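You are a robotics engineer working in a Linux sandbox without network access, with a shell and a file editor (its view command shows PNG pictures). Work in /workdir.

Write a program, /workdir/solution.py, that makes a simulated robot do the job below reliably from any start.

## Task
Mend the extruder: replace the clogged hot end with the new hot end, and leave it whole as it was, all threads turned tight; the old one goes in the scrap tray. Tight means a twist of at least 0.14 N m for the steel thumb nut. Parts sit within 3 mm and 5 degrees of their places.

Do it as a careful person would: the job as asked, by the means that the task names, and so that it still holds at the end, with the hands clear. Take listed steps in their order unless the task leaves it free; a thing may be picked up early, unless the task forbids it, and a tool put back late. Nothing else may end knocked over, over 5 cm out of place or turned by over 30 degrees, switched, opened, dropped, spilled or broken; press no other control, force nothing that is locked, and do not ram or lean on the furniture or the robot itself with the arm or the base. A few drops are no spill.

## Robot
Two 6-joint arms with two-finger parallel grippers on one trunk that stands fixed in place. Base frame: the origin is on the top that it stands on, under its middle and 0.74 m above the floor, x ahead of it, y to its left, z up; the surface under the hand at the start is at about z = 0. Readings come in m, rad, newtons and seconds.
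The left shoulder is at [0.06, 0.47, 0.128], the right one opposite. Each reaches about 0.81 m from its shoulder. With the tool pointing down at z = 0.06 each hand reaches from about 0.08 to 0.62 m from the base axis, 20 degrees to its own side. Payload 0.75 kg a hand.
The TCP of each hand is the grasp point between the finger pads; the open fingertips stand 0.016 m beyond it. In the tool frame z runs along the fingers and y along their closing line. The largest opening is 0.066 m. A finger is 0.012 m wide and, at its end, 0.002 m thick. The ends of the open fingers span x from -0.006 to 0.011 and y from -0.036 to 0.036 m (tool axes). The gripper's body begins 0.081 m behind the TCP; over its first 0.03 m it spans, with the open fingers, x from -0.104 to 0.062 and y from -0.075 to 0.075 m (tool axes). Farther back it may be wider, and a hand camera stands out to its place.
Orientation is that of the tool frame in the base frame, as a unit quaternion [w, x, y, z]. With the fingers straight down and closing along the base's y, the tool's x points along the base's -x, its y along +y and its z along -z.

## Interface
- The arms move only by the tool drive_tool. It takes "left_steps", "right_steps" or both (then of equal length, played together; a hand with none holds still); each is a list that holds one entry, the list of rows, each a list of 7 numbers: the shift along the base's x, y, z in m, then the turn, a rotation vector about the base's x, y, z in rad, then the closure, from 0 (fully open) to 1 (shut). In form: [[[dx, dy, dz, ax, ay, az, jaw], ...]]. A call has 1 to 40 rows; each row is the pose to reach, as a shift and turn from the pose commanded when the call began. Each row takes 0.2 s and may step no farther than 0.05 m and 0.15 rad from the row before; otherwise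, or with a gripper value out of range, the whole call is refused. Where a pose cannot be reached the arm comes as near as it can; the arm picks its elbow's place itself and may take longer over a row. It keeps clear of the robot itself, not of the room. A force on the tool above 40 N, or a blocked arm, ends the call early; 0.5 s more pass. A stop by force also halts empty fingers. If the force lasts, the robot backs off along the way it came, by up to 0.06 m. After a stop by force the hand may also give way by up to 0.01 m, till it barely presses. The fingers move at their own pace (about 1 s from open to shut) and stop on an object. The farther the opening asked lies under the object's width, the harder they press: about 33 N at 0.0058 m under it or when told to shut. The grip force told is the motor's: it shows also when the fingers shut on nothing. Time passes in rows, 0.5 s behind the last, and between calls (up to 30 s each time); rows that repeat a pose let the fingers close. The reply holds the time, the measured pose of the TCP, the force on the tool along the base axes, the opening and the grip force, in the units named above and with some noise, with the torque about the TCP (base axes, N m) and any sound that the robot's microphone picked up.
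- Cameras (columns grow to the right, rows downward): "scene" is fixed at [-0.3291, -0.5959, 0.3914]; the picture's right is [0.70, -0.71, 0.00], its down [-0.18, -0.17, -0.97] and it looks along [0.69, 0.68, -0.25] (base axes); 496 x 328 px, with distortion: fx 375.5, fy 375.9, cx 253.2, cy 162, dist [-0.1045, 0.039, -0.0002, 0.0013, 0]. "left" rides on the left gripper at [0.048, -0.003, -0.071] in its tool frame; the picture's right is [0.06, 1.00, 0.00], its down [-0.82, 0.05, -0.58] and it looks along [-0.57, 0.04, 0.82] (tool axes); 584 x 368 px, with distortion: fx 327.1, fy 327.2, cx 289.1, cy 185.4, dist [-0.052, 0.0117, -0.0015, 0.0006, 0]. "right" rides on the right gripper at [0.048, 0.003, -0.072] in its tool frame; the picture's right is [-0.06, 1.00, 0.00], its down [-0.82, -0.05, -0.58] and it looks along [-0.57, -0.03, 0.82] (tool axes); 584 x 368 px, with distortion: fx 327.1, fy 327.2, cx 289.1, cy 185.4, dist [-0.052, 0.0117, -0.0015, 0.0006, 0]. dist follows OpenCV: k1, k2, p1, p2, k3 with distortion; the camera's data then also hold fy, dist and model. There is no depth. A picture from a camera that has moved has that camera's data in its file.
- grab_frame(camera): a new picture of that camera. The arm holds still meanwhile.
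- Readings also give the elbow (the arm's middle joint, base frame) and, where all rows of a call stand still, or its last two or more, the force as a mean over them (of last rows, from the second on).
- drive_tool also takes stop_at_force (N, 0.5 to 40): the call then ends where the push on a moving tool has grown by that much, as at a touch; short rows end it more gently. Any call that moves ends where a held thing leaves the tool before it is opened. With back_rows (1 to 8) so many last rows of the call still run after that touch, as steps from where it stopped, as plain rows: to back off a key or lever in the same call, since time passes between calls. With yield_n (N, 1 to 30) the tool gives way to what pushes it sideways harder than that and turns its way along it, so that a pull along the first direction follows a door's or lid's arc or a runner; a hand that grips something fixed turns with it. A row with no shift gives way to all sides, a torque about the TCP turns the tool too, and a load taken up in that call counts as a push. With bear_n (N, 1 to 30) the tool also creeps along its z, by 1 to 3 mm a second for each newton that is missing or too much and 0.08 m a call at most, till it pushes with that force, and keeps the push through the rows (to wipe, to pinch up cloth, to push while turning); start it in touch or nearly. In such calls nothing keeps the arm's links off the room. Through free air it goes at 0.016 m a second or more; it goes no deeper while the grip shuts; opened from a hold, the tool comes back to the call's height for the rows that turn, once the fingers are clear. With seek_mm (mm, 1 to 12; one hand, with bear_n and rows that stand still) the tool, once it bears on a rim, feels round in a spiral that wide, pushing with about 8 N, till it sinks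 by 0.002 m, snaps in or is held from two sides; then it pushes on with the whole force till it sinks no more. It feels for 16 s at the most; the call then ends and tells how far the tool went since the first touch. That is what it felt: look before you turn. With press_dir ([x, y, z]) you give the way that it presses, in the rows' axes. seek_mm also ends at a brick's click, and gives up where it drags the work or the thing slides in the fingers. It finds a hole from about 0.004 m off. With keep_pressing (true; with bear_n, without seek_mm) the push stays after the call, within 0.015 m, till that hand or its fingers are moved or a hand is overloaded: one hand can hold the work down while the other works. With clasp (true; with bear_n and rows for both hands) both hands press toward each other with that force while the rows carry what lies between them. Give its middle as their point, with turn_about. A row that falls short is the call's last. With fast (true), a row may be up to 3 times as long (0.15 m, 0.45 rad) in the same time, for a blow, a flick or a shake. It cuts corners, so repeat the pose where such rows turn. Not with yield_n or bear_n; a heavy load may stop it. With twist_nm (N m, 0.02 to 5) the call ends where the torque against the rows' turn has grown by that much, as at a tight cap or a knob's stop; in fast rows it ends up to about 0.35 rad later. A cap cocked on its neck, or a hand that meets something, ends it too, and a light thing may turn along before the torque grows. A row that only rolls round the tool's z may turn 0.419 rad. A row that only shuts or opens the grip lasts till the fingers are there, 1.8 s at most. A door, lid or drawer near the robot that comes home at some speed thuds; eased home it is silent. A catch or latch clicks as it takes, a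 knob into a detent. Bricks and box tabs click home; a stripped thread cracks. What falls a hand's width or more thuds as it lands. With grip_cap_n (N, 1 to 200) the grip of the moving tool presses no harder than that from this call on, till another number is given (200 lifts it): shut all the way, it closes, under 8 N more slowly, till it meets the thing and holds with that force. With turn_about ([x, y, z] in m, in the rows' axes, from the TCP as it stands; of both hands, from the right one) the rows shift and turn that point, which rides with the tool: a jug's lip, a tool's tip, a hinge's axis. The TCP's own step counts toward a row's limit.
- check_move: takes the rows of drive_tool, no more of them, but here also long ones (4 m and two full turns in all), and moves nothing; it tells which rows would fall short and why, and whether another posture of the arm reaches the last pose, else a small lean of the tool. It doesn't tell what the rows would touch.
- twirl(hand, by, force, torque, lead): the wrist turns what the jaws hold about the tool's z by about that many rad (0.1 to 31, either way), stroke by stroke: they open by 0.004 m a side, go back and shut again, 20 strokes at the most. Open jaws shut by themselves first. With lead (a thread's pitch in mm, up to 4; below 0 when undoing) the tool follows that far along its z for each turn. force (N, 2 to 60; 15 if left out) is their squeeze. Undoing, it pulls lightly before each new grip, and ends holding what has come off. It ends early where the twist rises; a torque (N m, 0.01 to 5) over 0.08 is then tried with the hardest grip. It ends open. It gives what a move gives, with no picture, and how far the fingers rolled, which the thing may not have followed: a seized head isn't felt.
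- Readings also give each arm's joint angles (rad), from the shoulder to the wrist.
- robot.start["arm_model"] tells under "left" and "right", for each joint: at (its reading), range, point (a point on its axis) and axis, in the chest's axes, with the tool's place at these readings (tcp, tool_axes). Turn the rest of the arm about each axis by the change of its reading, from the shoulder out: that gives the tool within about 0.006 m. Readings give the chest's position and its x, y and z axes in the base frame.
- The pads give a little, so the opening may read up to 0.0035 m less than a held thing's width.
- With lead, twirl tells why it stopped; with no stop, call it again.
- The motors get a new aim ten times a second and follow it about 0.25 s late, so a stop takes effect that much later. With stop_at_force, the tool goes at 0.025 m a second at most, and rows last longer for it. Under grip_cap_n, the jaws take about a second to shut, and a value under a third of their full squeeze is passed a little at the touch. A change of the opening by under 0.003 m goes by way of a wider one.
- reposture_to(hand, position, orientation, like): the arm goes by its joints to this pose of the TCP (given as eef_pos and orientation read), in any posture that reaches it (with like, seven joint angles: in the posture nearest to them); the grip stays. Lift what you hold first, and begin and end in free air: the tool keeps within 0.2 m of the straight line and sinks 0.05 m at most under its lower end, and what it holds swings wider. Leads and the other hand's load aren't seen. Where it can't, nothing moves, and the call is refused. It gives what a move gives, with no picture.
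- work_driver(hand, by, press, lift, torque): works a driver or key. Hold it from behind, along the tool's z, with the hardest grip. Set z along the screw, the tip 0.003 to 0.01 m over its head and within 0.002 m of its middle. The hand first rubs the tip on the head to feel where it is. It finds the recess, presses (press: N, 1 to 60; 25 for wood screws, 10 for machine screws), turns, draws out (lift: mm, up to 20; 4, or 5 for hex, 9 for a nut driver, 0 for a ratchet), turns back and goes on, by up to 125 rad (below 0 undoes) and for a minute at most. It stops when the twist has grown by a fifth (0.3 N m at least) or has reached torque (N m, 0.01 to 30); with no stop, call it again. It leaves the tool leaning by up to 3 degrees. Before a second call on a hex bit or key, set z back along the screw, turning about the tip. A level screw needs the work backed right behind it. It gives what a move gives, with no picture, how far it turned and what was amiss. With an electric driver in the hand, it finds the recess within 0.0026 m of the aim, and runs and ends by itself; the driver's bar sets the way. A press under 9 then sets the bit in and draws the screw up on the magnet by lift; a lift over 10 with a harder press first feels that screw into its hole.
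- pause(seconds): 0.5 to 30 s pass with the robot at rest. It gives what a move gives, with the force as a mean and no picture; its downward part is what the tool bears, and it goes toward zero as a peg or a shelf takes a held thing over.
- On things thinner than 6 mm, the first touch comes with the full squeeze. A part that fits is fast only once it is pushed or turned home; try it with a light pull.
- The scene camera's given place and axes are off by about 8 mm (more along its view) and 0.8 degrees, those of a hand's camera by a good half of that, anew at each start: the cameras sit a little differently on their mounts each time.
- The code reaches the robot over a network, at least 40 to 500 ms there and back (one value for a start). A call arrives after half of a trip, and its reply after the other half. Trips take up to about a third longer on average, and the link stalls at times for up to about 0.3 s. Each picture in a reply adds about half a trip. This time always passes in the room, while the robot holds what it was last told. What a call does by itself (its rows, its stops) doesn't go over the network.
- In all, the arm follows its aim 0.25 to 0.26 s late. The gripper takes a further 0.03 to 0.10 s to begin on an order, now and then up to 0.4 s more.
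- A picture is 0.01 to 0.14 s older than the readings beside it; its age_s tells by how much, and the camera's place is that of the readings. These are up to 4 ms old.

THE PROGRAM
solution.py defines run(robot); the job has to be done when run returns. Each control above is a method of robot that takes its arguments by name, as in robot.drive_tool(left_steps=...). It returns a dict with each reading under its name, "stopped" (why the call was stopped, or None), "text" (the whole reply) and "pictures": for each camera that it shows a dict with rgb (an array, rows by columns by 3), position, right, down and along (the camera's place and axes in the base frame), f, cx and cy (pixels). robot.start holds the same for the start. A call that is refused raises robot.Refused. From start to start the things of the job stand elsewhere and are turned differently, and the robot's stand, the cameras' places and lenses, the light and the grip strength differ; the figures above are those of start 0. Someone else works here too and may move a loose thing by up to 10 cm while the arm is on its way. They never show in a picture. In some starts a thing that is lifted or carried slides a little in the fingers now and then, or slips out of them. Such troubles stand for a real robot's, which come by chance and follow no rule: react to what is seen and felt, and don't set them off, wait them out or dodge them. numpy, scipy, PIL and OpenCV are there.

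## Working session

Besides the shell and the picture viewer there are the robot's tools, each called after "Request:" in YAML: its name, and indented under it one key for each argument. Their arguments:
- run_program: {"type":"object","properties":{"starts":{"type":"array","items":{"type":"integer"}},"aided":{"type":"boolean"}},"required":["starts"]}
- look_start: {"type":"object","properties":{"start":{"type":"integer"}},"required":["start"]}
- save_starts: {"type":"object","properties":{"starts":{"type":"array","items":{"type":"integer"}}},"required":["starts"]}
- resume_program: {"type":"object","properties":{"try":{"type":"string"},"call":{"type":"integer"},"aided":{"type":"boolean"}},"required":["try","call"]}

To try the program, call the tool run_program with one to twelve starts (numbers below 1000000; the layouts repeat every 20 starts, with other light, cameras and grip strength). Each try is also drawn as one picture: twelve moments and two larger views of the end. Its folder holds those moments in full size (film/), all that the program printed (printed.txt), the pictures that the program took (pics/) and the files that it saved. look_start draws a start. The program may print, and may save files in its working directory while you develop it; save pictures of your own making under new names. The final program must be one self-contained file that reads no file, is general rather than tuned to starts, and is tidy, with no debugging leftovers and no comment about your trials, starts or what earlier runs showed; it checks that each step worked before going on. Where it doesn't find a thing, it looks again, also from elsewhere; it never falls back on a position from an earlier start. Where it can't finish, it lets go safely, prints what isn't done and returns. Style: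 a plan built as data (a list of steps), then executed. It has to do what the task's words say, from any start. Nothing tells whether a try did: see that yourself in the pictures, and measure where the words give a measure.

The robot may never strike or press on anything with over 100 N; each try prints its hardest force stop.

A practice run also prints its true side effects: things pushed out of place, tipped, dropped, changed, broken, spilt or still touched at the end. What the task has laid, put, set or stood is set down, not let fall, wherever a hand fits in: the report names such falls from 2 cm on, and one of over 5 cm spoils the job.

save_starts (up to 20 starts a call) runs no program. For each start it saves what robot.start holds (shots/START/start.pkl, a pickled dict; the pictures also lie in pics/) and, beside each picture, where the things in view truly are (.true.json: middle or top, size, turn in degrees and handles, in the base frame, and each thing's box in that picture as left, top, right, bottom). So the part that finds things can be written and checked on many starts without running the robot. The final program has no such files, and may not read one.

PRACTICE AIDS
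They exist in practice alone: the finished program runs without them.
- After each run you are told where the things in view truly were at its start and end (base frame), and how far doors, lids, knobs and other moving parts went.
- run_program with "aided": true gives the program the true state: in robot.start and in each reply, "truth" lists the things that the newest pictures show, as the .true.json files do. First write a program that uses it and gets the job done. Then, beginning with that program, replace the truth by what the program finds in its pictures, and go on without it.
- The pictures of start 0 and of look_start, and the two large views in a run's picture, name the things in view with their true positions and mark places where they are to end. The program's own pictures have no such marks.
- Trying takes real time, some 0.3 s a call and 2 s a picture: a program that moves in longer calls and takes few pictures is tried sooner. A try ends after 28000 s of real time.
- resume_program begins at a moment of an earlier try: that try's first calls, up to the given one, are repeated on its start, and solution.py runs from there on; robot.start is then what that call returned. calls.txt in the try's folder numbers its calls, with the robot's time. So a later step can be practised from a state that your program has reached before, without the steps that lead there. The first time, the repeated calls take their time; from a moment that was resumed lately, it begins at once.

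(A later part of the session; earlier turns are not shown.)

```bash
cd /workdir && cat src/f_scene.py
```

```text
# ---------------------------------------------------------------- the things on the table

PAD = np.array([2.5, 0.0, 14.0]) * MM          # where the finger pads meet a part, in the tool's frame
DEEP_PAD = np.array([3.4, 0.0, 11.0]) * MM
STAND_MIDDLE = 90 * MM * UP
TURNS = [place_mm(0, 0, 0, yaw) for yaw in range(0, 360, 15)]
TILTS = [pose(axes=rot(angle * DEG * axis)) for axis in np.eye(3)[:2] for angle in range(20, 360, 20)]
CELL = 5 * MM                                  # the table is mapped in cells, 0.6 m to each side of the stand
CELLS = np.moveaxis(np.mgrid[-120:121, -120:121, 0:1][..., 0], 0, -1) * CELL
LYING = place_mm(0, 0, 0, pitch=-82.5)         # a hot end that rests on its collar and its heater


class Grip:
    """A way to hold a part; pose is the tool's, in the part's frame."""

    def __init__(self, point, width, opening, yaw=0, tilt=0, roll=0, pad=PAD, cost=0.0):
        self.pose = place_mm(*point, yaw, tilt) @ pose(axes=DOWN) @ place_mm(0, 0, 0, roll) @ pose(-pad)
        self.width, self.opening, self.cost = width * MM, opening * MM, cost


class Thing:
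    """A thing on the table. Its pose is in the stand's frame or, while it is held, in the tool's.

    It belongs on the table in the first of its rests; the others are steps toward that, should it tumble.
    It looks nearly the same when it is turned into its twin.
    Its hunches are poses at which its colours were seen, but too few of its edges.
    """

    def __init__(self, name, solids, T=None, rests=(np.eye(4),), twin=None):
        self.name, self.solids, self.pose, self.found, self.holder = name, solids, T, T is not None, None
        self.rests, self.twin, self.fallen, self.hunches = rests, twin, False, []
        self.points = cloud(solids, 4 * MM)
        self.box = np.array([self.points.min(0), self.points.max(0)])
        self.middle, extent = self.box.mean(0), self.box[1] - self.box[0]
        self.length = extent * (np.arange(3) == extent.argmax())
        self.size = np.sqrt(np.prod(np.sort(extent)[1:]))

    def lose(self):
        """Notes that it may be anywhere, and lie any way up."""
        self.found, self.fallen = False, True

    def on_table(self, T):
        return shifted(T, -carry(T, self.points)[:, 2].min() * UP)

    def attitudes(self):
        """The ways in which it may lie on the table."""
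        tilted = [*self.rests[1:], *TILTS] if self.fallen else []
        return [turn @ T for T in map(self.on_table, [self.rests[0], *tilted]) for turn in TURNS]

    def guesses(self):
        """Where to look for it: poses with their deviations, the likeliest first."""
        poses = [self.pose] if self.twin is None else [self.pose, self.pose @ self.twin]
        return [(T, spread([4, 4, 1.5], [2, 2, 4])) for T in poses]

    def where(self):
        return self.pose if self.holder is None else self.holder.tool() @ self.pose

    def near_seat(self):
        return False

    def centre(self):
        return carry(self.where(), self.middle)

    def gap(self, points, reach=0.1):
        """About how far each point is from the thing, up to the reach."""
        local = carry(inverse(self.where()), points)
        near = np.maximum(self.box[0] - local, local - self.box[1]).max(1) < reach
        gaps = np.full(len(points), np.inf)
        if near.any():
            gaps[near] = np.min([solid.gap(local[near]) for solid in self.solids], 0)
        return np.minimum(gaps, reach)


class Part(Thing):
    """A part of the extruder. It is free of its seat once it has risen by the given height.

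    It can be put on in its grips; the spare grips serve to get it out of a tight spot,
    and the side grips to turn it upright.
    """

    def __init__(self, name, solids, seat, rise, grips, spare_grips, side_grips, round_=False, in_hand=None, **more):
        super().__init__(name, solids, **more)
        self.in_hand, self.seat, self.rise, self.round = in_hand or solids, seat, rise * MM, round_
        self.grips, self.spare_grips, self.side_grips, self.grip = grips, spare_grips, side_grips, None

    def tumbled(self):
        return bool(self.side_grips) and self.where()[2, 2] < np.cos(25 * DEG)

    def guesses(self):
        if not self.near_seat():
            return super().guesses()
        level = pose(max(self.off_seat()[2], 0.0) * UP, rot(self.round * heading(self.pose[:3, 0]) * UP))
        return [(self.seat @ level, spread([0.6, 0.6, 3], 1))] + super().guesses()[:1]

    def turned(self, T):
        """The poses that look the same as T and that it may be gripped in."""
        return [T @ turn for turn in TURNS] if self.round else [T]

    def off_seat(self):
        """Shift and turn from the seat to the part; the turn of a round one about its axis doesn't count."""
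        T = self.where()
        return np.r_[T[:3, 3] - self.seat[:3, 3], np.cross(UP, T[:3, 2])] if self.round else between(self.seat, T)

    def first_lift(self, T):
        """How far it is lifted from the pose T before it is carried off."""
        return self.rise + 8 * MM if norm(T[:3, 3] - self.seat[:3, 3]) < 10 * MM else 22 * MM

    def headroom(self, T):
        """How far above the pose T it is brought before it is lowered there."""
        return self.rise + 15 * MM if norm(T[:3, 3] - self.seat[:3, 3]) < 10 * MM else 42 * MM

    def swing(self):
        """How far the held part has turned out of its grip."""
        return norm(rotvec((self.grip.pose @ self.pose)[:3, :3]))

    def near_seat(self):
        return norm(self.off_seat()[:2]) < 6 * MM and -6 * MM < self.off_seat()[2] < self.rise


def leaning(point, width, opening, yaws):
    return [Grip(point, width, opening, yaw, tilt, cost=abs(tilt) / 15 + abs(point[1]) / 20) for yaw in yaws for tilt in (0, -18, 18, -35, 35)]


def all_round(point, width, opening, yaw, cost=0.0):
    """Grips from every side, all of which close along the same line."""
    return [Grip(point, width, opening, yaw, tilt, roll, cost=cost) for tilt in range(0, 360, 10) for roll in (0, 180)]


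def nut_part(name, stud):
    return Part(name, NUT, place_mm(*stud, 98), STUD_TOP - 98, [Grip((0, 0, 4), 18.5, 32)],
                leaning((0, 0, 7), 18.5, 30, [0]), all_round((0, 0, 7), 18.5, 30, 0), True)


def motor_part(name):
    sides = (all_round((8, 0, 27), 34, 48, 0) + all_round((-11, 0, 33), 34, 48, 0, 1.0)
             + all_round((2, 0, 27), 50, 66, 90, 1.0))
    return Part(name, MOTOR, place_mm(0, 0, 92), STUD_TOP - 92, [Grip((10, 0, 27), 34, 50, yaw) for yaw in (0, 180)],
                leaning((10, 0, 31), 34, 48, (0, 180)), sides, twin=place_mm(2, 0, 0, 180),
                rests=[place_mm(0, 0, 0, pitch=pitch) for pitch in (0, 88.5, -84, 168)])


def plate_part(name):
    sides = [grip for y in (0, -25, 25) for grip in all_round((0, y, 6), 53.5, 66, 90, abs(y) / 20)]
    return Part(name, PLATE, place_mm(-2, 0, 80), STUD_TOP - 80, [Grip((0, 0, 5), 53.5, 66, yaw) for yaw in (90, 270)],
                [grip for y in (0, -35, 35) for grip in leaning((0, y, 7.5), 53.5, 66, (90, 270))], sides,
                twin=place_mm(0, 0, 0, 180), rests=[pose(axes=rot([roll * DEG, 0, 0])) for roll in (0, 90, -90)])


def hot_end_part(name, solids, in_hand=None):
    grips = [Grip((0, 0, 14.5), 11, 21, yaw, tilt, pad=DEEP_PAD, cost=abs(tilt - 60) / 10)
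             for yaw in (0, 7.5) for tilt in (65, 57, 49)]
    spare = [Grip((0, 0, z), width, width + 11, yaw, tilt, roll, (PAD + DEEP_PAD) / 2, cost + abs(tilt - 83) / 40)
             for z, width, cost in ((-12, 17, 0), (12.5, 11, 0.7), (-43, 14.5, 1.0))
             for yaw in (0, 7.5) for tilt in (83, 63, 103) for roll in (0, 180)]
    return Part(name, solids, place_mm(*SOCKET, 80), 59.5, grips, spare, [], True, in_hand, rests=[LYING])


def seen_as(material, views):
    """The cells of the table where any of the views shows this material."""
    return np.any([(suits > 0.6) & seen for suits, seen in (view.shows(CELLS, material) for view in views)], 0)


class Scene:
    """What is known of the hands and of the things around them."""

    def __init__(self, robot):
        self.robot, self.calibration = robot, Calibration()
        self.hands = [Hand(robot, side, self.calibration) for side in ("right", "left")]
        self.parts = {part.name: part for part in (
            nut_part("right nut", STUDS[0]), nut_part("left nut", STUDS[1]), motor_part("motor unit"), plate_part("clamp plate"),
            hot_end_part("clogged hot end", OLD_HOT_END), hot_end_part("new hot end", NEW_HOT_END, SHADED_HOT_END))}
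        self.stand, self.rack, self.tray = Thing("stand", STAND), Thing("rack", RACK), Thing("tray", TRAY)
        self.wall = Thing("wall", WALL)
        self.own = [Thing("trunk", TRUNK), Thing("foot of an arm", ARM_FOOT), Thing("foot of an arm", ARM_FOOT)]
        self.things = [self.stand, self.rack, self.tray, *self.parts.values(), *self.own, self.wall]
        self.untouched, self.room, self.caution = True, None, 1.0

    def bodies(self, view, but=()):
        """The known bodies that this view may show."""
        bodies = [(fingers(view.opening, margin=1.5), view.tool)]
        for thing in self.things:
            if thing.found and thing not in but:
                bodies.append((thing.solids, view.tool @ thing.pose if thing.holder is view.hand else thing.where()))
        return bodies

    # Sightings that tell where the hand truly is

    def sight_fingers(self, view):
        """Learns from the fingers' edges how the camera sits on the hand; tells whether they were found."""
        camera, centre = partial(view.hand.camera_on_tool, view.tool), view.tool[:3, 3]
        doubt = self.calibration.doubt(camera, centre)
        fit = fit_edges([(view, [])], [(fingers(view.opening, FINGER), view.tool)], centre, doubt + spread(1, 0.2),
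                        doubt[:3].max() > MM)
        #DEV note('fingers', view.hand.side, mmdeg(fit.twist), round(fit.share, 2), fit.count)
        found = fit.share > 0.7 and fit.count > 200
        if found:
            self.calibration.learn(camera, inverse(fit.motion) @ view.pose, fit, spread(0.3, 0.2))
            view.hand.place(view)
        return found

    def stand_fit(self, view, T, deviation):
        """Fits the stand near the pose T, together with the parts on it as long as none has been touched."""
        bodies = [(STAND, T)] + [(part.solids, T @ part.seat) for part in self.built()]
        others = self.bodies(view, [self.stand] + self.built())
        return fit_edges([(view, others)], bodies, carry(T, STAND_MIDDLE), deviation, deviation[:2].max() > 2.5 * MM)

    def built(self):
        return [part for part in self.parts.values() if self.untouched and part.name != "new hot end"]

    def sight_stand(self, view, guess=None):
        """Learns from the stand's edges where the camera truly was; tells whether they were found."""
        camera = partial(view.hand.camera_on_arm, view.q)
        if guess is None:
            guess, deviation = np.eye(4), 2 * self.calibration.doubt(camera, STAND_MIDDLE) + spread(1.5, 0.7)
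        else:
            deviation = spread(2, 1)
        view.pose, view.tool = inverse(guess) @ view.pose, inverse(guess) @ view.tool
        fit = self.stand_fit(view, np.eye(4), deviation)
        #DEV note('stand', view.hand.side, mmdeg(fit.twist), 'sd', mmdeg(np.sqrt(np.diag(fit.covariance))), round(fit.share, 2), fit.count)
        found = fit.share > 0.55 and fit.count > 70
        if found:
            self.calibration.learn(camera, inverse(fit.motion) @ view.pose, fit, spread(0.15, 0.08))
        view.hand.place(view)
        return found

    def spot_extruder(self, view):
        """The stand's pose as this view has it, found from the blue knob on the motor unit, or None."""
        knob = carry(self.parts["motor unit"].seat, np.array(KNOB) * MM)
        best, found = 0, None
        for pixels in blobs((view.suits[BLUE] > 0.5) & view.valid, 12):
            at = view.on_level(pixels.mean(0), knob[2])
            width = np.sqrt(len(pixels)) * norm(at - view.pose[:3, 3]) / view.f
            if not 4 * MM < width < 13 * MM:
                continue
            for turn in np.array([0, 25, -25]) * DEG:
                T = pose(at - rot(turn * UP) @ knob, rot(turn * UP))
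                fit = self.stand_fit(view, T, spread([3, 3, 12], [4, 4, 6]))
                #DEV note('  knob', at.round(3), round(width / MM, 1), turn, mmdeg(fit.twist), round(fit.share, 2), fit.count)
                if fit.share > 0.55 and fit.count > max(best, 120):
                    best, found = fit.count, fit.motion @ T
                    break
        return found

    # Finding things

    def take_frame(self, T):
        """Makes the frame of the stand, which stands at T, the frame of the job."""
        base = inverse(T) @ self.calibration.base()
        self.calibration.state[-3:] = [base[0, 3], base[1, 3], heading(base[:3, 0])]
        self.stand.pose, self.stand.found = np.eye(4), True
        for part in self.built():
            part.pose, part.found = part.seat, True
        self.place_robot()

    def place_robot(self):
        """Puts the trunk and the feet of the arms where the calibration now has them."""
        for thing, place in zip(self.own, [np.zeros(3)] + [hand.chain.points[0] * [1, 1, 0] for hand in self.hands]):
            thing.pose, thing.found = self.calibration.base() @ pose(place), True

    def map_table(self, views):
        """Notes how far the bare table reaches round each cell; the wall stands where it ends."""
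        bare = cv2.morphologyEx(seen_as(TABLE, views).astype(np.uint8), cv2.MORPH_OPEN, np.ones((3, 3), np.uint8))
        self.room = cv2.distanceTransform(bare, cv2.DIST_L2, 5) * CELL
        if self.wall.pose is None:
            self.wall.pose = pose([CELLS[bare.sum(1) > 10, 0, 0].max(), 0, 0])

    def spot_leaflet(self, views):
        """Finds the leaflet's foot, the longest straight line where paper begins behind the stand."""
        bare = self.room > 0
        rim = CELLS[seen_as(WHITE, views) & ~bare & np.roll(bare, 2, 0)]
        best = 40
        for yaw in range(-35, 36):
            T = place_mm(0, 0, 0, yaw)
            depth, along, _ = carry(inverse(T), rim).T
            for front in np.arange(0.04, 0.33, 3 * MM):
                near = (np.abs(depth - front - CELL) < CELL) & (rim[:, 0] < 0.36)
                if near.sum() > best:
                    best, foot = near.sum(), T @ pose([front, np.median(along[near]), 0])
        if best > 40:
            along = np.arange(-LEAFLET_WIDTH, LEAFLET_WIDTH, 5.0)
            free = along[self.room_at(carry(foot, np.outer(along, [0, MM, 0]) + [0.02, 0, 0])) > 1.5 * CELL]
            ends = [max(free[free < 0], default=along[0]), min(free[free > 0], default=along[-1])]
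            self.things.append(Thing("leaflet", leaflet(ends), foot))
            #DEV note('leaflet', best, show(inverse(self.calibration.base()) @ foot @ place_mm(96.5, np.mean(ends), 0)), np.diff(ends))

    def blind_spots(self):
        """Patches of the table, the nearest first, that neither were seen bare nor have a known thing on them."""
        cells = CELLS.reshape(-1, 3) + 2 * MM * UP
        clear = np.min([thing.gap(cells, reach=0.02) for thing in self.things if thing.found and not thing.holder], 0)
        unknown = (clear.reshape(self.room.shape) > CELL) & (self.room == 0)
        unknown = cv2.morphologyEx(unknown.astype(np.uint8), cv2.MORPH_OPEN, np.ones((2, 2), np.uint8))
        patches = [CELLS[patch[:, 1], patch[:, 0]] for patch in blobs(unknown, 8, 40) if len(patch) < 900]
        return sorted(patches, key=lambda patch: norm(patch.mean(0)))

    def room_at(self, points):
        index = np.clip(np.rint(points[:, :2] / CELL).astype(int) + len(CELLS) // 2, 0, len(CELLS) - 1)
        return self.room[index[:, 0], index[:, 1]]

    def strangers(self, view, but):
        """The patches of this view that the known things don't explain, each with the height of what is under it."""
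        y, x = np.mgrid[0:view.size[1]:2, 0:view.size[0]:2]
        pixels = np.c_[x.ravel(), y.ravel()]
        depth, material = view.cast(pixels, self.bodies(view, but) + [(TABLE_TOP, np.eye(4))])
        heights = (view.pose[2, 3] + view.rays(pixels)[:, 2] * np.minimum(depth, 2.0)).reshape(x.shape)
        odd = (view.suits[material.reshape(x.shape), y, x] < 0.25) & view.valid[y, x]
        odd = cv2.morphologyEx(odd.astype(np.uint8), cv2.MORPH_OPEN, np.ones((3, 3), np.uint8))
        odd = cv2.morphologyEx(odd, cv2.MORPH_CLOSE, np.ones((3, 3), np.uint8))
        return [(patch * 2, np.median(heights[patch[:, 1], patch[:, 0]])) for patch in blobs(odd, 25)]

    def likeness(self, view, thing, T, others):
        """How well the colours in the view suit the thing at this pose, and how much of it is in sight."""
        pixels = view.project(carry(T, thing.points[::1 + len(thing.points) // 250]))
        depth, material = view.cast(pixels, [(thing.in_hand if thing.holder else thing.solids, T)])
        x, y, seen = view.lookup(pixels)
        hit = np.isfinite(depth) & (material != HIDDEN)
        seen = seen & hit & (view.cast(pixels, others)[0] > depth - 3 * MM)
        suits = np.where(material == ANY, 1 - view.suits[TABLE, y, x], view.suits[material, y, x])
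        heater = suits[seen & (material == HEATER)]
        if seen.sum() <= 10 or thing.holder and len(heater) > 8 and heater.mean() < 0.3:
            return 0.0, 0.0
        return suits[seen].mean(), seen.sum() / hit.sum()

    def match(self, view, thing, T, deviation):
        """How many edge points show the thing near T (0 if it isn't there), and its pose.

        For a held part the deviation is about the pads, along the tool's axes.
        """
        frame, solids = (inverse(view.tool), thing.in_hand) if thing.holder else (np.eye(4), thing.solids)
        local, others = copy(view), self.bodies(view, [thing])
        local.pose = frame @ view.pose
        hiding = [(body, frame @ B) for body, B in others]

        def fitted(start):
            centre = PAD if thing.holder else carry(start, thing.middle)
            fit = fit_edges([(local, hiding)], [(solids, frame @ start)], centre, deviation)
            return fit, inverse(frame) @ fit.motion @ frame @ start

        fit, T = fitted(T)
        along = T[:3, :3] @ unit(thing.length)
        if not thing.holder and fit.count >= 20 and 0.3 < fit.share < 0.75 and along @ fit.covariance[:3, :3] @ along > MM ** 2:
            # Only its long edges match, so it may lie farther along them.
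            for other, shown in [fitted(T @ pose(part * thing.length)) for part in (-0.1, 0.1, -0.2, 0.2, -0.3, 0.3)]:
                if other.share > fit.share + 0.05 and other.count > 0.8 * fit.count:
                    fit, T = other, shown
        alike = self.likeness(view, thing, T, others)[0]
        #DEV note('match', thing.name, getattr(view, 'n', ''), mmdeg(fit.twist), 'sd', mmdeg(np.sqrt(np.diag(fit.covariance))), 'share %.2f' % fit.share, fit.count, 'alike %.2f' % alike)
        return fit.count * (fit.share > 0.45 and fit.count >= 20 and alike > (0.45 if thing.holder else 0.6)), T

    def locate(self, view, thing):
        """Finds the thing near where it was; tells whether it is there."""
        best = 0
        for guess, deviation in thing.guesses():
            count, T = self.match(view, thing, guess, deviation)
            if count > best * (1.25 if thing.near_seat() else 1.0):
                best, thing.pose = count, T
        return best > 0

    def candidates(self, view, thing):
        """Poses, each with a score, at which the thing would explain a patch of this view that nothing else explains."""
        materials = np.unique(np.hstack([solid.material for solid in thing.solids]))
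        anchors = [thing.middle + part * thing.length for part in ((0, 0.2, -0.2) if thing.length[2] else (0,))]
        others = self.bodies(view, [thing])
        for pixels, under in self.strangers(view, [thing]):
            middle = pixels.mean(0)
            away = norm(view.on_level(middle, under + thing.middle[2]) - view.pose[:3, 3])
            colours = view.suits[materials[materials < ANY]][:, pixels[:, 1], pixels[:, 0]].max(0).mean()
            if away > 0.5 or colours < 0.3 or not 0.4 < 2 * np.sqrt(len(pixels)) * away / view.f / thing.size < 1.6:
                continue
            tried, levels = [], [under, 0.0] if thing.fallen and under > 10 * MM else [under]
            for T, anchor, level in product(thing.attitudes(), anchors, levels):
                centre = carry(T, anchor)
                T = shifted(T, view.on_level(middle, level + centre[2]) - centre)
                alike, shown = self.likeness(view, thing, T, others)
                if thing.fallen:
                    shown *= np.isfinite(view.cast(pixels[::1 + len(pixels) // 100], [(thing.solids, T)])[0]).mean()
                tried.append((alike * np.sqrt(shown) - 0.4 * away, view, T))
            yield from sorted(tried, key=lambda guess: -guess[0])[:8 if thing.fallen else 2]

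    def sightings(self, views, thing):
        """The poses, the likeliest first, at which these views show the thing's edges."""
        guesses = [guess for view in views for guess in self.candidates(view, thing) if guess[0] > 0.25]
        shift = thing.size * 80 + 3
        deviation = spread([shift, shift, 8], 9) if thing.fallen else spread([shift, shift, 3], [3, 3, 9])
        for score, view, T in sorted(guesses, key=lambda guess: -guess[0])[:8]:
            #DEV note('guess', thing.name, view.n, round(score, 2), show(T))
            count, T = self.match(view, thing, T, deviation)
            if count:
                yield view, T
            elif score > 0.4 and all(norm((T - other)[:3, 3]) > 40 * MM for other in thing.hunches):
                thing.hunches.append(T)

    def search(self, views, thing):
        """Looks for the thing anywhere in these views; tells whether it was found."""
        for view, T in self.sightings(views, thing):
            thing.pose, thing.found, thing.hunches = T, True, []
            if thing.twin is not None:
                self.locate(view, thing)
            return True
        return False

    def tell_attitude(self, views, thing):
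        """Gives a fallen thing the pose that all these views bear out best."""
        def rated(T):
            counts = []
            for view in views:
                count, shown = self.match(view, thing, T, spread(3, 3))
                counts.append(count)
                T = shown if count else T
            #DEV note('attitude', counts, show(T), T[2, :3].round(2))
            return sum(counts) * (carry(T, thing.points)[:, 2].min() > -6 * MM), T

        poses = [thing.pose] + [T for view in views for _, T in self.sightings([view], thing)]
        distinct = [T for i, T in enumerate(poses) if all(norm(between(T, P) / spread(6, 8)) > 1 for P in poses[:i])]
        best = max(map(rated, distinct), key=lambda choice: choice[0])
        flipped = [best[1] @ nudge(np.r_[np.zeros(3), np.pi * axis], thing.middle) for axis in np.eye(3)]
        count, T = max([best, *map(rated, flipped)], key=lambda choice: choice[0])
        if count:
            thing.pose, thing.fallen, thing.hunches = T, False, []
```

```bash
cd /workdir && cat src/g_way.py src/h_looking.py
```

```text
# ---------------------------------------------------------------- finding room for the hands

BACK = pose([0, 0, -45 * MM])                  # from a grip to where the hand looks at the part first
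SIGHT = unit([-0.42, 0, 1])                    # a line from the camera, in the tool's axes, that the fingers leave free
WIDE_BERTH = 15 * MM
CLUTTER = 65 * MM                              # how high an unknown thing on the table is taken to be
RUNG, CEILING = 12.5 * MM, 340 * MM            # the hand rises in such steps, and no higher
SLANTS = [([(0, 0.7)] * 2, WIDE_BERTH),        # how far toward its shoulder it may go for each unit of rise
          ([(0, 0.7, -0.7, 2)] * 2, WIDE_BERTH / 3)]


@lru_cache(None)
def gripper_points(opening_mm):
    """Points on the gripper, in the tool's frame, and how far each has to keep from things."""
    h = opening_mm / 2
    boxes = [((-27, 27), (-76, 76), (-115, -81)), ((-38, 31), (-23, 23), (-160, -92)),
             ((-114, -35), (-23, 23), (-140, -94)), ((25, 64), (-11, 11), (-96, -66)),
             ((-28, 27), (h + 4, h + 30), (-81, -40)), ((-28, 27), (-h - 30, -h - 4), (-81, -40))]
    points = np.vstack([cloud(fingers(opening_mm * MM)[::2], 3 * MM), cloud([board(*box, HIDDEN) for box in boxes], 9 * MM)])
    return points, np.clip(0.11 * (15 * MM - points[:, 2]), 0, 9 * MM) + 1.5 * MM


def clearance(scene, hand, q, opening, but=(), berth=0.0):
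    """The room round the arm and its load at these joint angles, as a multiple of what is needed."""
    tool, (shoulder, elbow, wrist) = hand.tool(q), hand.skeleton(q)
    points, margins = gripper_points(round(opening / MM))
    if hand.load and hand.load not in but:
        load = carry(hand.load.pose, hand.load.points[::3])
        points, margins = np.vstack([points, load]), np.r_[margins, np.full(len(load), 1.5 * MM)]
    points = carry(tool, points)
    upper = elbow - shoulder
    along = np.clip((points - shoulder) @ upper / (upper @ upper), 0, 1)
    gaps = np.minimum(np.linalg.norm(points - shoulder - along[:, None] * upper, axis=1) - 45 * MM, points[:, 2])
    bones = np.vstack([np.linspace(elbow, wrist, 8), np.linspace(wrist, carry(tool, [0, 0, -0.17]), 2)])
    gaps, thickness = np.r_[gaps, bones[:, 2] - 45 * MM], np.r_[np.zeros(len(points)), np.full(len(bones), 45 * MM)]
    points, margins = np.vstack([points, bones]), np.r_[margins, np.full(len(bones), 8 * MM)]
    for thing in scene.things:
        if thing.pose is not None and thing.holder is None and thing not in but:
            gaps = np.minimum(gaps, thing.gap(points, reach=thickness + 35 * MM) - thickness)
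    if berth and scene.room is not None:
        gaps = np.minimum(gaps, np.maximum(points[:, 2] - CLUTTER, scene.room_at(points)))
    return float((gaps / (scene.caution * margins + berth)).min())


def clears(part, grip):
    """Whether the open fingers can come to this grip without meeting the part itself."""
    points = carry(grip.pose, gripper_points(round(grip.opening / MM))[0])
    points = np.vstack([points - back * grip.pose[:3, 2] for back in (0, 15 * MM, 30 * MM)])
    return min(solid.gap(points).min() for solid in part.solids) > 2 * MM


def route(scene, hand, goal, but=()):
    """Joint angles that lead up, across and down to the goal, no higher and no more slanted than needed; or None."""
    ends = hand.q, goal
    lowest = min(hand.tool(q)[2, 3] for q in ends)

    def room(q, berth=0.0):
        return clearance(scene, hand, q, hand.opening, but, berth)

    @lru_cache(None)
    def tightest(end):
        return min(room(ends[end]) - 0.2, 1.0), min(hand.chain.ease(ends[end]), 0.0) - 0.03

    @lru_cache(None)
    def leg(end, slant, rung):
        T = hand.tool(ends[end])
        rise = lowest + rung * RUNG - T[2, 3]
        if rise <= 0:
            return [ends[end]]
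        below, (least_room, least_ease) = leg(end, slant, rung - 1), tightest(end)
        inward = unit((hand.skeleton(ends[end])[0] - T[:3, 3]) * [1, 1, 0])
        q = below and hand.joints(shifted(T, rise * (UP + slant * inward)), below[-1], least_ease)
        return below + [q] if q is not None and room(q) >= least_room else None

    @lru_cache(None)
    def in_the_open(end, slant, rung, berth):
        return leg(end, slant, rung) is not None and room(leg(end, slant, rung)[-1], berth) >= 1

    for slants, berth in ((slants, berth) for group, berth in SLANTS for slants in product(*group)):
        for rung in range(0, int(max(CEILING - lowest, 0) / RUNG) + 1, 2):
            if all(in_the_open(end, slants[end], rung, berth) for end in (1, 0)):
                up, down = (leg(end, slants[end], rung) for end in (0, 1))
                far = norm(hand.tool(up[-1])[:3, 3] - hand.tool(down[-1])[:3, 3])
                across = np.linspace(up[-1], down[-1], 2 + int(max(far / 0.02, np.abs(down[-1] - up[-1]).max() / 0.12)))
                if all(room(q, berth) >= 1 for q in across[np.argsort(np.abs(np.linspace(-1, 1, len(across))))]):
                    return up[1:] + list(across[1:]) + down[-2::-1]
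    return None


def has_way(scene, hand, T, but=()):
    goal = hand.joints(T)
    return goal is not None and route(scene, hand, goal, but) is not None


def has_way_out(scene, hand, part, T, grip):
    """Whether the hand could carry the part off, once it has taken it from T in this grip."""
    laden = copy(hand)
    laden.load, laden.opening = copy(part), grip.width
    laden.load.pose, laden.q = inverse(grip.pose), hand.joints(shifted(T, part.first_lift(T) * UP) @ grip.pose)
    return laden.q is not None and has_way(scene, laden, parking(scene, hand), [part])


def make_way(scene, hand):
    for other in scene.hands:
        if other is not hand:
            park(scene, other)


def permitted(scene, hand, near, T):
    """Whether the robot lets the hand go to the pose near and from there to T, with a little to spare."""
    make_way(scene, hand)
    path = route(scene, hand, hand.joints(near))
    inward = unit(hand.skeleton(hand.q)[0] * [1, 1, 0] - T[:3, 3])
    last = path and hand.joints(shifted(T, 3 * MM * inward), path[-1], -0.03)
    return last is not None and hand.rehearse(path + [last])


def travel(scene, hand, T):
    """Takes the hand to the pose T, after the other one has made way."""
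    make_way(scene, hand)
    goal = hand.joints(T)
    path = None if goal is None else route(scene, hand, goal)
    #DEV note('travel', hand.side, show(T)[:3], None if path is None else (len(path), round(max(hand.tool(q)[2, 3] for q in path), 3)))
    if path is None:
        raise Trouble("there is no free way for the " + hand.side + " hand")
    hand.follow(path)


def overhead(scene, hand, x, y, z, yaw=0):
    """A pose with the fingers down, in the base frame and mirrored for the right hand."""
    return scene.calibration.base() @ place_mm(x, hand.outward * y, z, hand.outward * yaw) @ pose(axes=DOWN)


def parking(scene, hand):
    return overhead(scene, hand, 250, 400, 310)


def park(scene, hand):
    if not hand.parked:
        path = route(scene, hand, hand.joints(parking(scene, hand)))
        if path is None:
            raise Trouble("the " + hand.side + " hand cannot make way")
        hand.follow(path)
        hand.parked = True


def strain(hand, q):
    """How awkward a posture is: far out, close in, or near the wrist's stops."""
    shoulder, _, wrist = hand.skeleton(q)
    reach = norm(wrist - shoulder)
    return (2 * reach + 25 * max(reach - 0.53, 0) + 15 * max(0.25 - reach, 0) + 0.2 * abs(q[3])
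            + 3 * max(0.7 - q[4], q[4] - 2.0, 0) + 2 * max(abs(q[5]) - 2.6, 0) + 8 * max(0.15 - hand.chain.ease(q), 0))


def points_down(tool):
    return tool[2, 2] < -0.3


def stance(scene, hand, part, T, grip, held=None):
    """What it costs to have the part at T in this grip, to come and go; infinite where there is no room."""
    T = shifted(T, -min(carry(T, part.points)[:, 2].min(), 0.0) * UP)
    tool = T @ grip.pose if held is None else shifted(T @ inverse(held), 3 * MM * UP)
    q = hand.joints(tool) if points_down(tool) else None
    if q is None:
        return np.inf
    rooms = []
    above = shifted(tool, part.headroom(T) * UP)
    for other, opening in ((tool, grip.opening), (tool @ BACK, FULL_OPENING), (above, grip.opening)):
        near = hand.joints(other, q)
        rooms.append(0 if near is None else clearance(scene, hand, near, opening, [part]))
        if rooms[-1] < 1:
            return np.inf
    turn = 0.0 if held is None else np.abs(q - hand.q)[3:].sum()
    return grip.cost + strain(hand, q) + 0.1 * turn + 4 * abs(tool[2, 1]) - sum(min(room, 2.5) for room in rooms) / 2


def onward_costs(scene, part, grips, ends):
    """For each hand and grip, the least cost of the poses where the part may go; these may be None for any."""
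    return {(hand, grip): 0.0 if ends is None else min((stance(scene, hand, part, T, grip) for T in ends), default=np.inf)
            for hand in scene.hands for grip in grips}


def grips_at(scene, part, at, onward):
    """The ways to take the part from there, the best first; each is a cost, a hand, the part's pose and a grip."""
    choices = [(cost + stance(scene, hand, part, T, grip), hand, T, grip)
               for (hand, grip), cost in onward.items() if cost < np.inf for T in part.turned(at)]
    return sorted((choice for choice in choices if choice[0] < np.inf), key=lambda choice: choice[0])


def open_grips(scene, part, at, onward):
    """Those of the best ways for which the hand can come and go, without their costs."""
    tried = []
    for _, hand, T, grip in grips_at(scene, part, at, onward):
        tried.append(hand)
        if (tried.count(hand) <= 10 and has_way(scene, hand, T @ grip.pose @ BACK)
                and has_way_out(scene, hand, part, T, grip)):
            yield hand, T, grip


def best_grip(scene, part, onward):
    for hand, T, grip in open_grips(scene, part, part.pose, onward):
        if permitted(scene, hand, T @ grip.pose @ BACK, T @ grip.pose):
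            return hand, T, grip
    return None


def spots_to_grip_anew(scene, part, onward):
    """Free spots from which the part can be taken in a grip that leads on; those that leave more choice come first."""
    rated = ((grips_at(scene, part, T, onward), T) for T in free_spots(scene, part, part.holder, part.rests[0]))
    rated = ((np.mean([choice[0] for choice in choices[:4]]) - 0.15 * min(len(choices), 20), T)
             for choices, T in rated if len(choices) >= (6 if part.round else 1))
    while True:
        batch = sorted(islice(rated, 24), key=lambda spot: spot[0])
        if not batch:
            return
        yield from (T for _, T in batch[:12] if any(open_grips(scene, part, T, onward)))


def best_place(scene, part, poses, enough=60):
    """Of the first of these poses that the held part can be brought to, the one that suits best."""
    hand = part.holder
    choices = ((stance(scene, hand, part, T, part.grip, part.pose), T) for T in poses)
    choices = (choice for choice in choices if choice[0] < np.inf)
    for _ in range(4):
        for _, T in sorted(islice(choices, enough), key=lambda choice: choice[0])[:4]:
            tool = T @ inverse(part.pose)
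            above = shifted(tool, part.headroom(T) * UP)
            if has_way(scene, hand, above) and permitted(scene, hand, above, tool):
                return T
    raise Trouble("there is no room to put the " + part.name)


def free_spots(scene, part, hand, rest):
    """Poses for the part in this rest on the bare table, out of the way of the other work; the handiest come first."""
    half = norm(part.box[1] - part.box[0]) / 2
    cells = CELLS[::4, ::4][scene.room[::4, ::4] > 25 * MM]
    reach = np.linalg.norm((cells - hand.skeleton(hand.q)[0])[:, :2], axis=1)
    cells, reach = cells[(reach > 0.2) & (reach < 0.5)], reach[(reach > 0.2) & (reach < 0.5)]
    costs = np.linalg.norm(cells, axis=1) + 0.8 * np.abs(reach - 0.36)
    others = [thing for thing in scene.things if thing.pose is not None and thing is not part]
    for thing in others:
        wanted = half + (70 if thing is scene.stand or thing.name == "new hot end" else 45) * MM
        away = KDTree(carry(thing.where(), thing.points)[:, :2]).query(cells[:, :2], distance_upper_bound=wanted)[0]
        costs += 4 * np.maximum(wanted - away, 0)
    for cell in cells[np.argsort(costs)][:400]:
        for T in (turn @ part.on_table(rest) for turn in TURNS[::2]):
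            T = shifted(T, (cell - carry(T, part.middle)) * [1, 1, 0])
            points = carry(T, part.points[::5])
            if scene.room_at(points).min() > 15 * MM and min(thing.gap(points).min() for thing in others) > 28 * MM:
                yield T


def places_in_tray(scene, part):
    """Poses for a hot end that lies on the floor of the tray."""
    for x, y in ((0, 0), (22, 0), (-22, 0), (0, 18), (0, -18)):
        for T in (turn @ part.on_table(part.rests[0]) for turn in TURNS):
            T = shifted(T, np.array([x, y, 4]) * MM - carry(T, part.middle) * [1, 1, 0])
            if (np.abs(carry(T, part.points)[:, :2]).max(0) < np.array([64, 44]) * MM).all():
                yield scene.tray.pose @ T


def viewpoint(target, yaw, pitch, distance, hand):
    """The tool's pose from which its camera sees the target, in front of the fingertips."""
    axes = place_mm(0, 0, 0, yaw, pitch)[:3, :3] @ DOWN
    return pose(target - axes @ (hand.mount()[:3, 3] + distance * SIGHT), axes)


def viewpoints(scene, points, distance, but=()):
    """The hands and poses from which these points are best seen, the best first."""
    choices = []
    for hand in scene.hands:
        for yaw, pitch in ((yaw, pitch) for yaw in range(0, 360, 45) for pitch in (0, 15, -20)):
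            T = viewpoint(points.mean(0), yaw, pitch, distance, hand)
            q = hand.joints(T)
            if q is not None and clearance(scene, hand, q, FULL_OPENING, berth=WIDE_BERTH) >= 1:
                view = hand.imagine(q)
                shown = view.in_sight(points, scene.bodies(view, but)).mean()
                choices.append((strain(hand, q) - 6 * shown + 0.05 * np.abs(q - hand.q).sum() + 0.4 * hand.parked, hand, T))
    return [choice[1:] for choice in sorted(choices, key=lambda choice: choice[0])]

# ---------------------------------------------------------------- looking around

SWEEP = [(130, 40, 0), (110, 260, 0), (240, 260, 0), (270, 390, -90), (280, 160, -90), (160, 150, -135),
         (220, 270, 180)]                                                     # x, y and yaw of the hand, high up
ROUND_THE_STAND = [(0, 0, 230), (-45, -15, 230), (-90, -20, 230), (-90, 0, 200), (-125, -10, 200), (-60, 0, 190),
                   (-20, -25, 190), (35, 0, 190), (-70, -30, 190), (-10, 0, 165)]    # yaw, pitch and distance


def look_from(scene, hand, T):
    """A view from this pose with the fingers open, or None if the hand can't get there."""
    if not has_way(scene, hand, T):
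        return None
    travel(scene, hand, T)
    hand.set_opening(FULL_OPENING)
    return hand.look()


def sweep(scene, hand):
    """Views of this hand's side of the table, one after the other."""
    for x, y, yaw in SWEEP:
        view = look_from(scene, hand, overhead(scene, hand, x, y, 285, yaw))
        if view:
            yield view


def circle(scene, hand, farther=0.0):
    """Views of the stand from several sides."""
    for yaw, pitch, distance in ROUND_THE_STAND:
        T = viewpoint(STAND_MIDDLE, hand.outward * yaw, pitch, distance * MM + farther, hand)
        view = look_from(scene, hand, T)
        if view:
            yield view


def find_extruder(scene):
    """Finds the stand, whose frame is the frame of the job from then on."""
    for view in (view for hand in scene.hands for view in sweep(scene, hand)):
        scene.sight_fingers(view)
        T = scene.spot_extruder(view)
        if T is not None:
            scene.take_frame(T)
            scene.sight_stand(view, T)
            return
    raise Trouble("the extruder is not in sight")


def calibrate(scene, side):
    """Learns how this hand truly stands, from its own fingers and from the stand."""
    hand = scene.hands[side == "left"]
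    for view in circle(scene, hand, 50 * MM):
        if scene.sight_fingers(view):
            T = scene.spot_extruder(view)
            if T is not None and scene.sight_stand(view, T):
                break
    else:
        raise Trouble("the " + side + " camera doesn't show the fingers and the extruder")
    if sum(scene.sight_fingers(view) & scene.sight_stand(view) for view in circle(scene, hand)) < 2:
        raise Trouble("the " + side + " hand has too few views of the extruder")
    scene.place_robot()


def survey(scene):
    """Maps the bare table and finds what stands on it."""
    views = [view for hand in scene.hands[::-1] for view in sweep(scene, hand)]
    scene.map_table(views)
    if not any(thing.name == "leaflet" for thing in scene.things):
        scene.spot_leaflet(views)
    for thing in (scene.rack, scene.tray, scene.parts["new hot end"]):
        scene.search(views, thing)
    for thing in (scene.tray, scene.parts["new hot end"]):
        if not thing.found:
            find(scene, thing)


def watch(scene, points, distance, count, but=()):
    """Views of these points from so many sides, one after the other."""
    used = []
    for hand, T in viewpoints(scene, points, distance, but):
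        if len(used) < count and all(T[:3, 0] @ axis < 0.5 for axis in used):
            view = look_from(scene, hand, T)
            if view:
                used.append(T[:3, 0])
                yield view


def spot(scene, view, thing):
    """Finds the thing in this view, near where it was or else anywhere; tells whether it is there."""
    thing.found = scene.locate(view, thing) or scene.search([view], thing)
    return thing.found


def check_on(scene, hand, part):
    """Looks at the part that lies before this hand; tells whether it is there."""
    hand.set_opening(FULL_OPENING)
    view = hand.look()
    if part.near_seat():
        scene.sight_stand(view)
    return spot(scene, view, part)


def close_views(scene, thing, distance, count):
    for view in watch(scene, carry(thing.pose, thing.points[::1 + len(thing.points) // 60]), distance, count, [thing]):
        scene.sight_stand(view)
        yield view


def seen_near(scene, thing, T, distance, count):
    """Looks at the pose T from so many sides; tells whether that shows the thing, there or anywhere."""
    thing.pose = T
    return any(spot(scene, view, thing) for view in close_views(scene, thing, distance, count))


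def seen_from_above(scene, thing):
    """Looks all over the table for the thing; tells whether it was found."""
    views = []
    for view in (view for hand in sorted(scene.hands, key=lambda hand: hand.parked) for view in sweep(scene, hand)):
        views.append(view)
        if scene.search([view], thing):
            return True
    scene.map_table(views)
    return False


def seen_anywhere(scene, thing):
    """Looks for a thing where it last was, then all over the table, then closely where it may be hiding."""
    last = thing.pose
    if last is not None and (seen_near(scene, thing, last, 0.24, 2) or seen_from_above(scene, thing)):
        return True
    if any(seen_near(scene, thing, T, 0.19, 3) for T in thing.hunches[:4]):
        return True
    thing.pose, thing.hunches = last, []
    return any(scene.search([view], thing) for patch in scene.blind_spots()[:12]
               for view in watch(scene, patch + 10 * MM * UP, 0.24, 2, [thing]))


def find(scene, thing):
    thing.found = False
    if not seen_anywhere(scene, thing):
        thing.lose()
        raise Trouble("the " + thing.name + " is not in sight")
    if thing.fallen:
        scene.tell_attitude(list(close_views(scene, thing, 0.2, 3)), thing)


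def look_in_hand(scene, part, view=None):
    """Finds how the part lies in the fingers, where it may have slid or swung; tells whether it was seen."""
    view, best = view or part.holder.look(), (0, None)
    slid, swung = spread([4, 1.5, 4], [2, 4, 2]), spread([1, 0.5, 1], [5, 8, 5])
    for swings, doubts in (((0, -7, 7), [spread([2, 1, 2], [2, 4, 2])]), ((0, -12, 12, -26, 26, -40, 40, -54, 54), [slid, swung])):
        for swing in swings:
            T = view.tool @ nudge(spread(0, [0, swing, 0]), PAD) @ part.pose
            for doubt in doubts:
                count, T = scene.match(view, part, T, doubt)
            if count > 1.15 * best[0]:
                best = count, T
        if best[0]:
            part.pose = inverse(view.tool) @ best[1]
            #DEV note('in hand', part.name, mmdeg(between(inverse(part.grip.pose), part.pose)))
            return True
    return False
```

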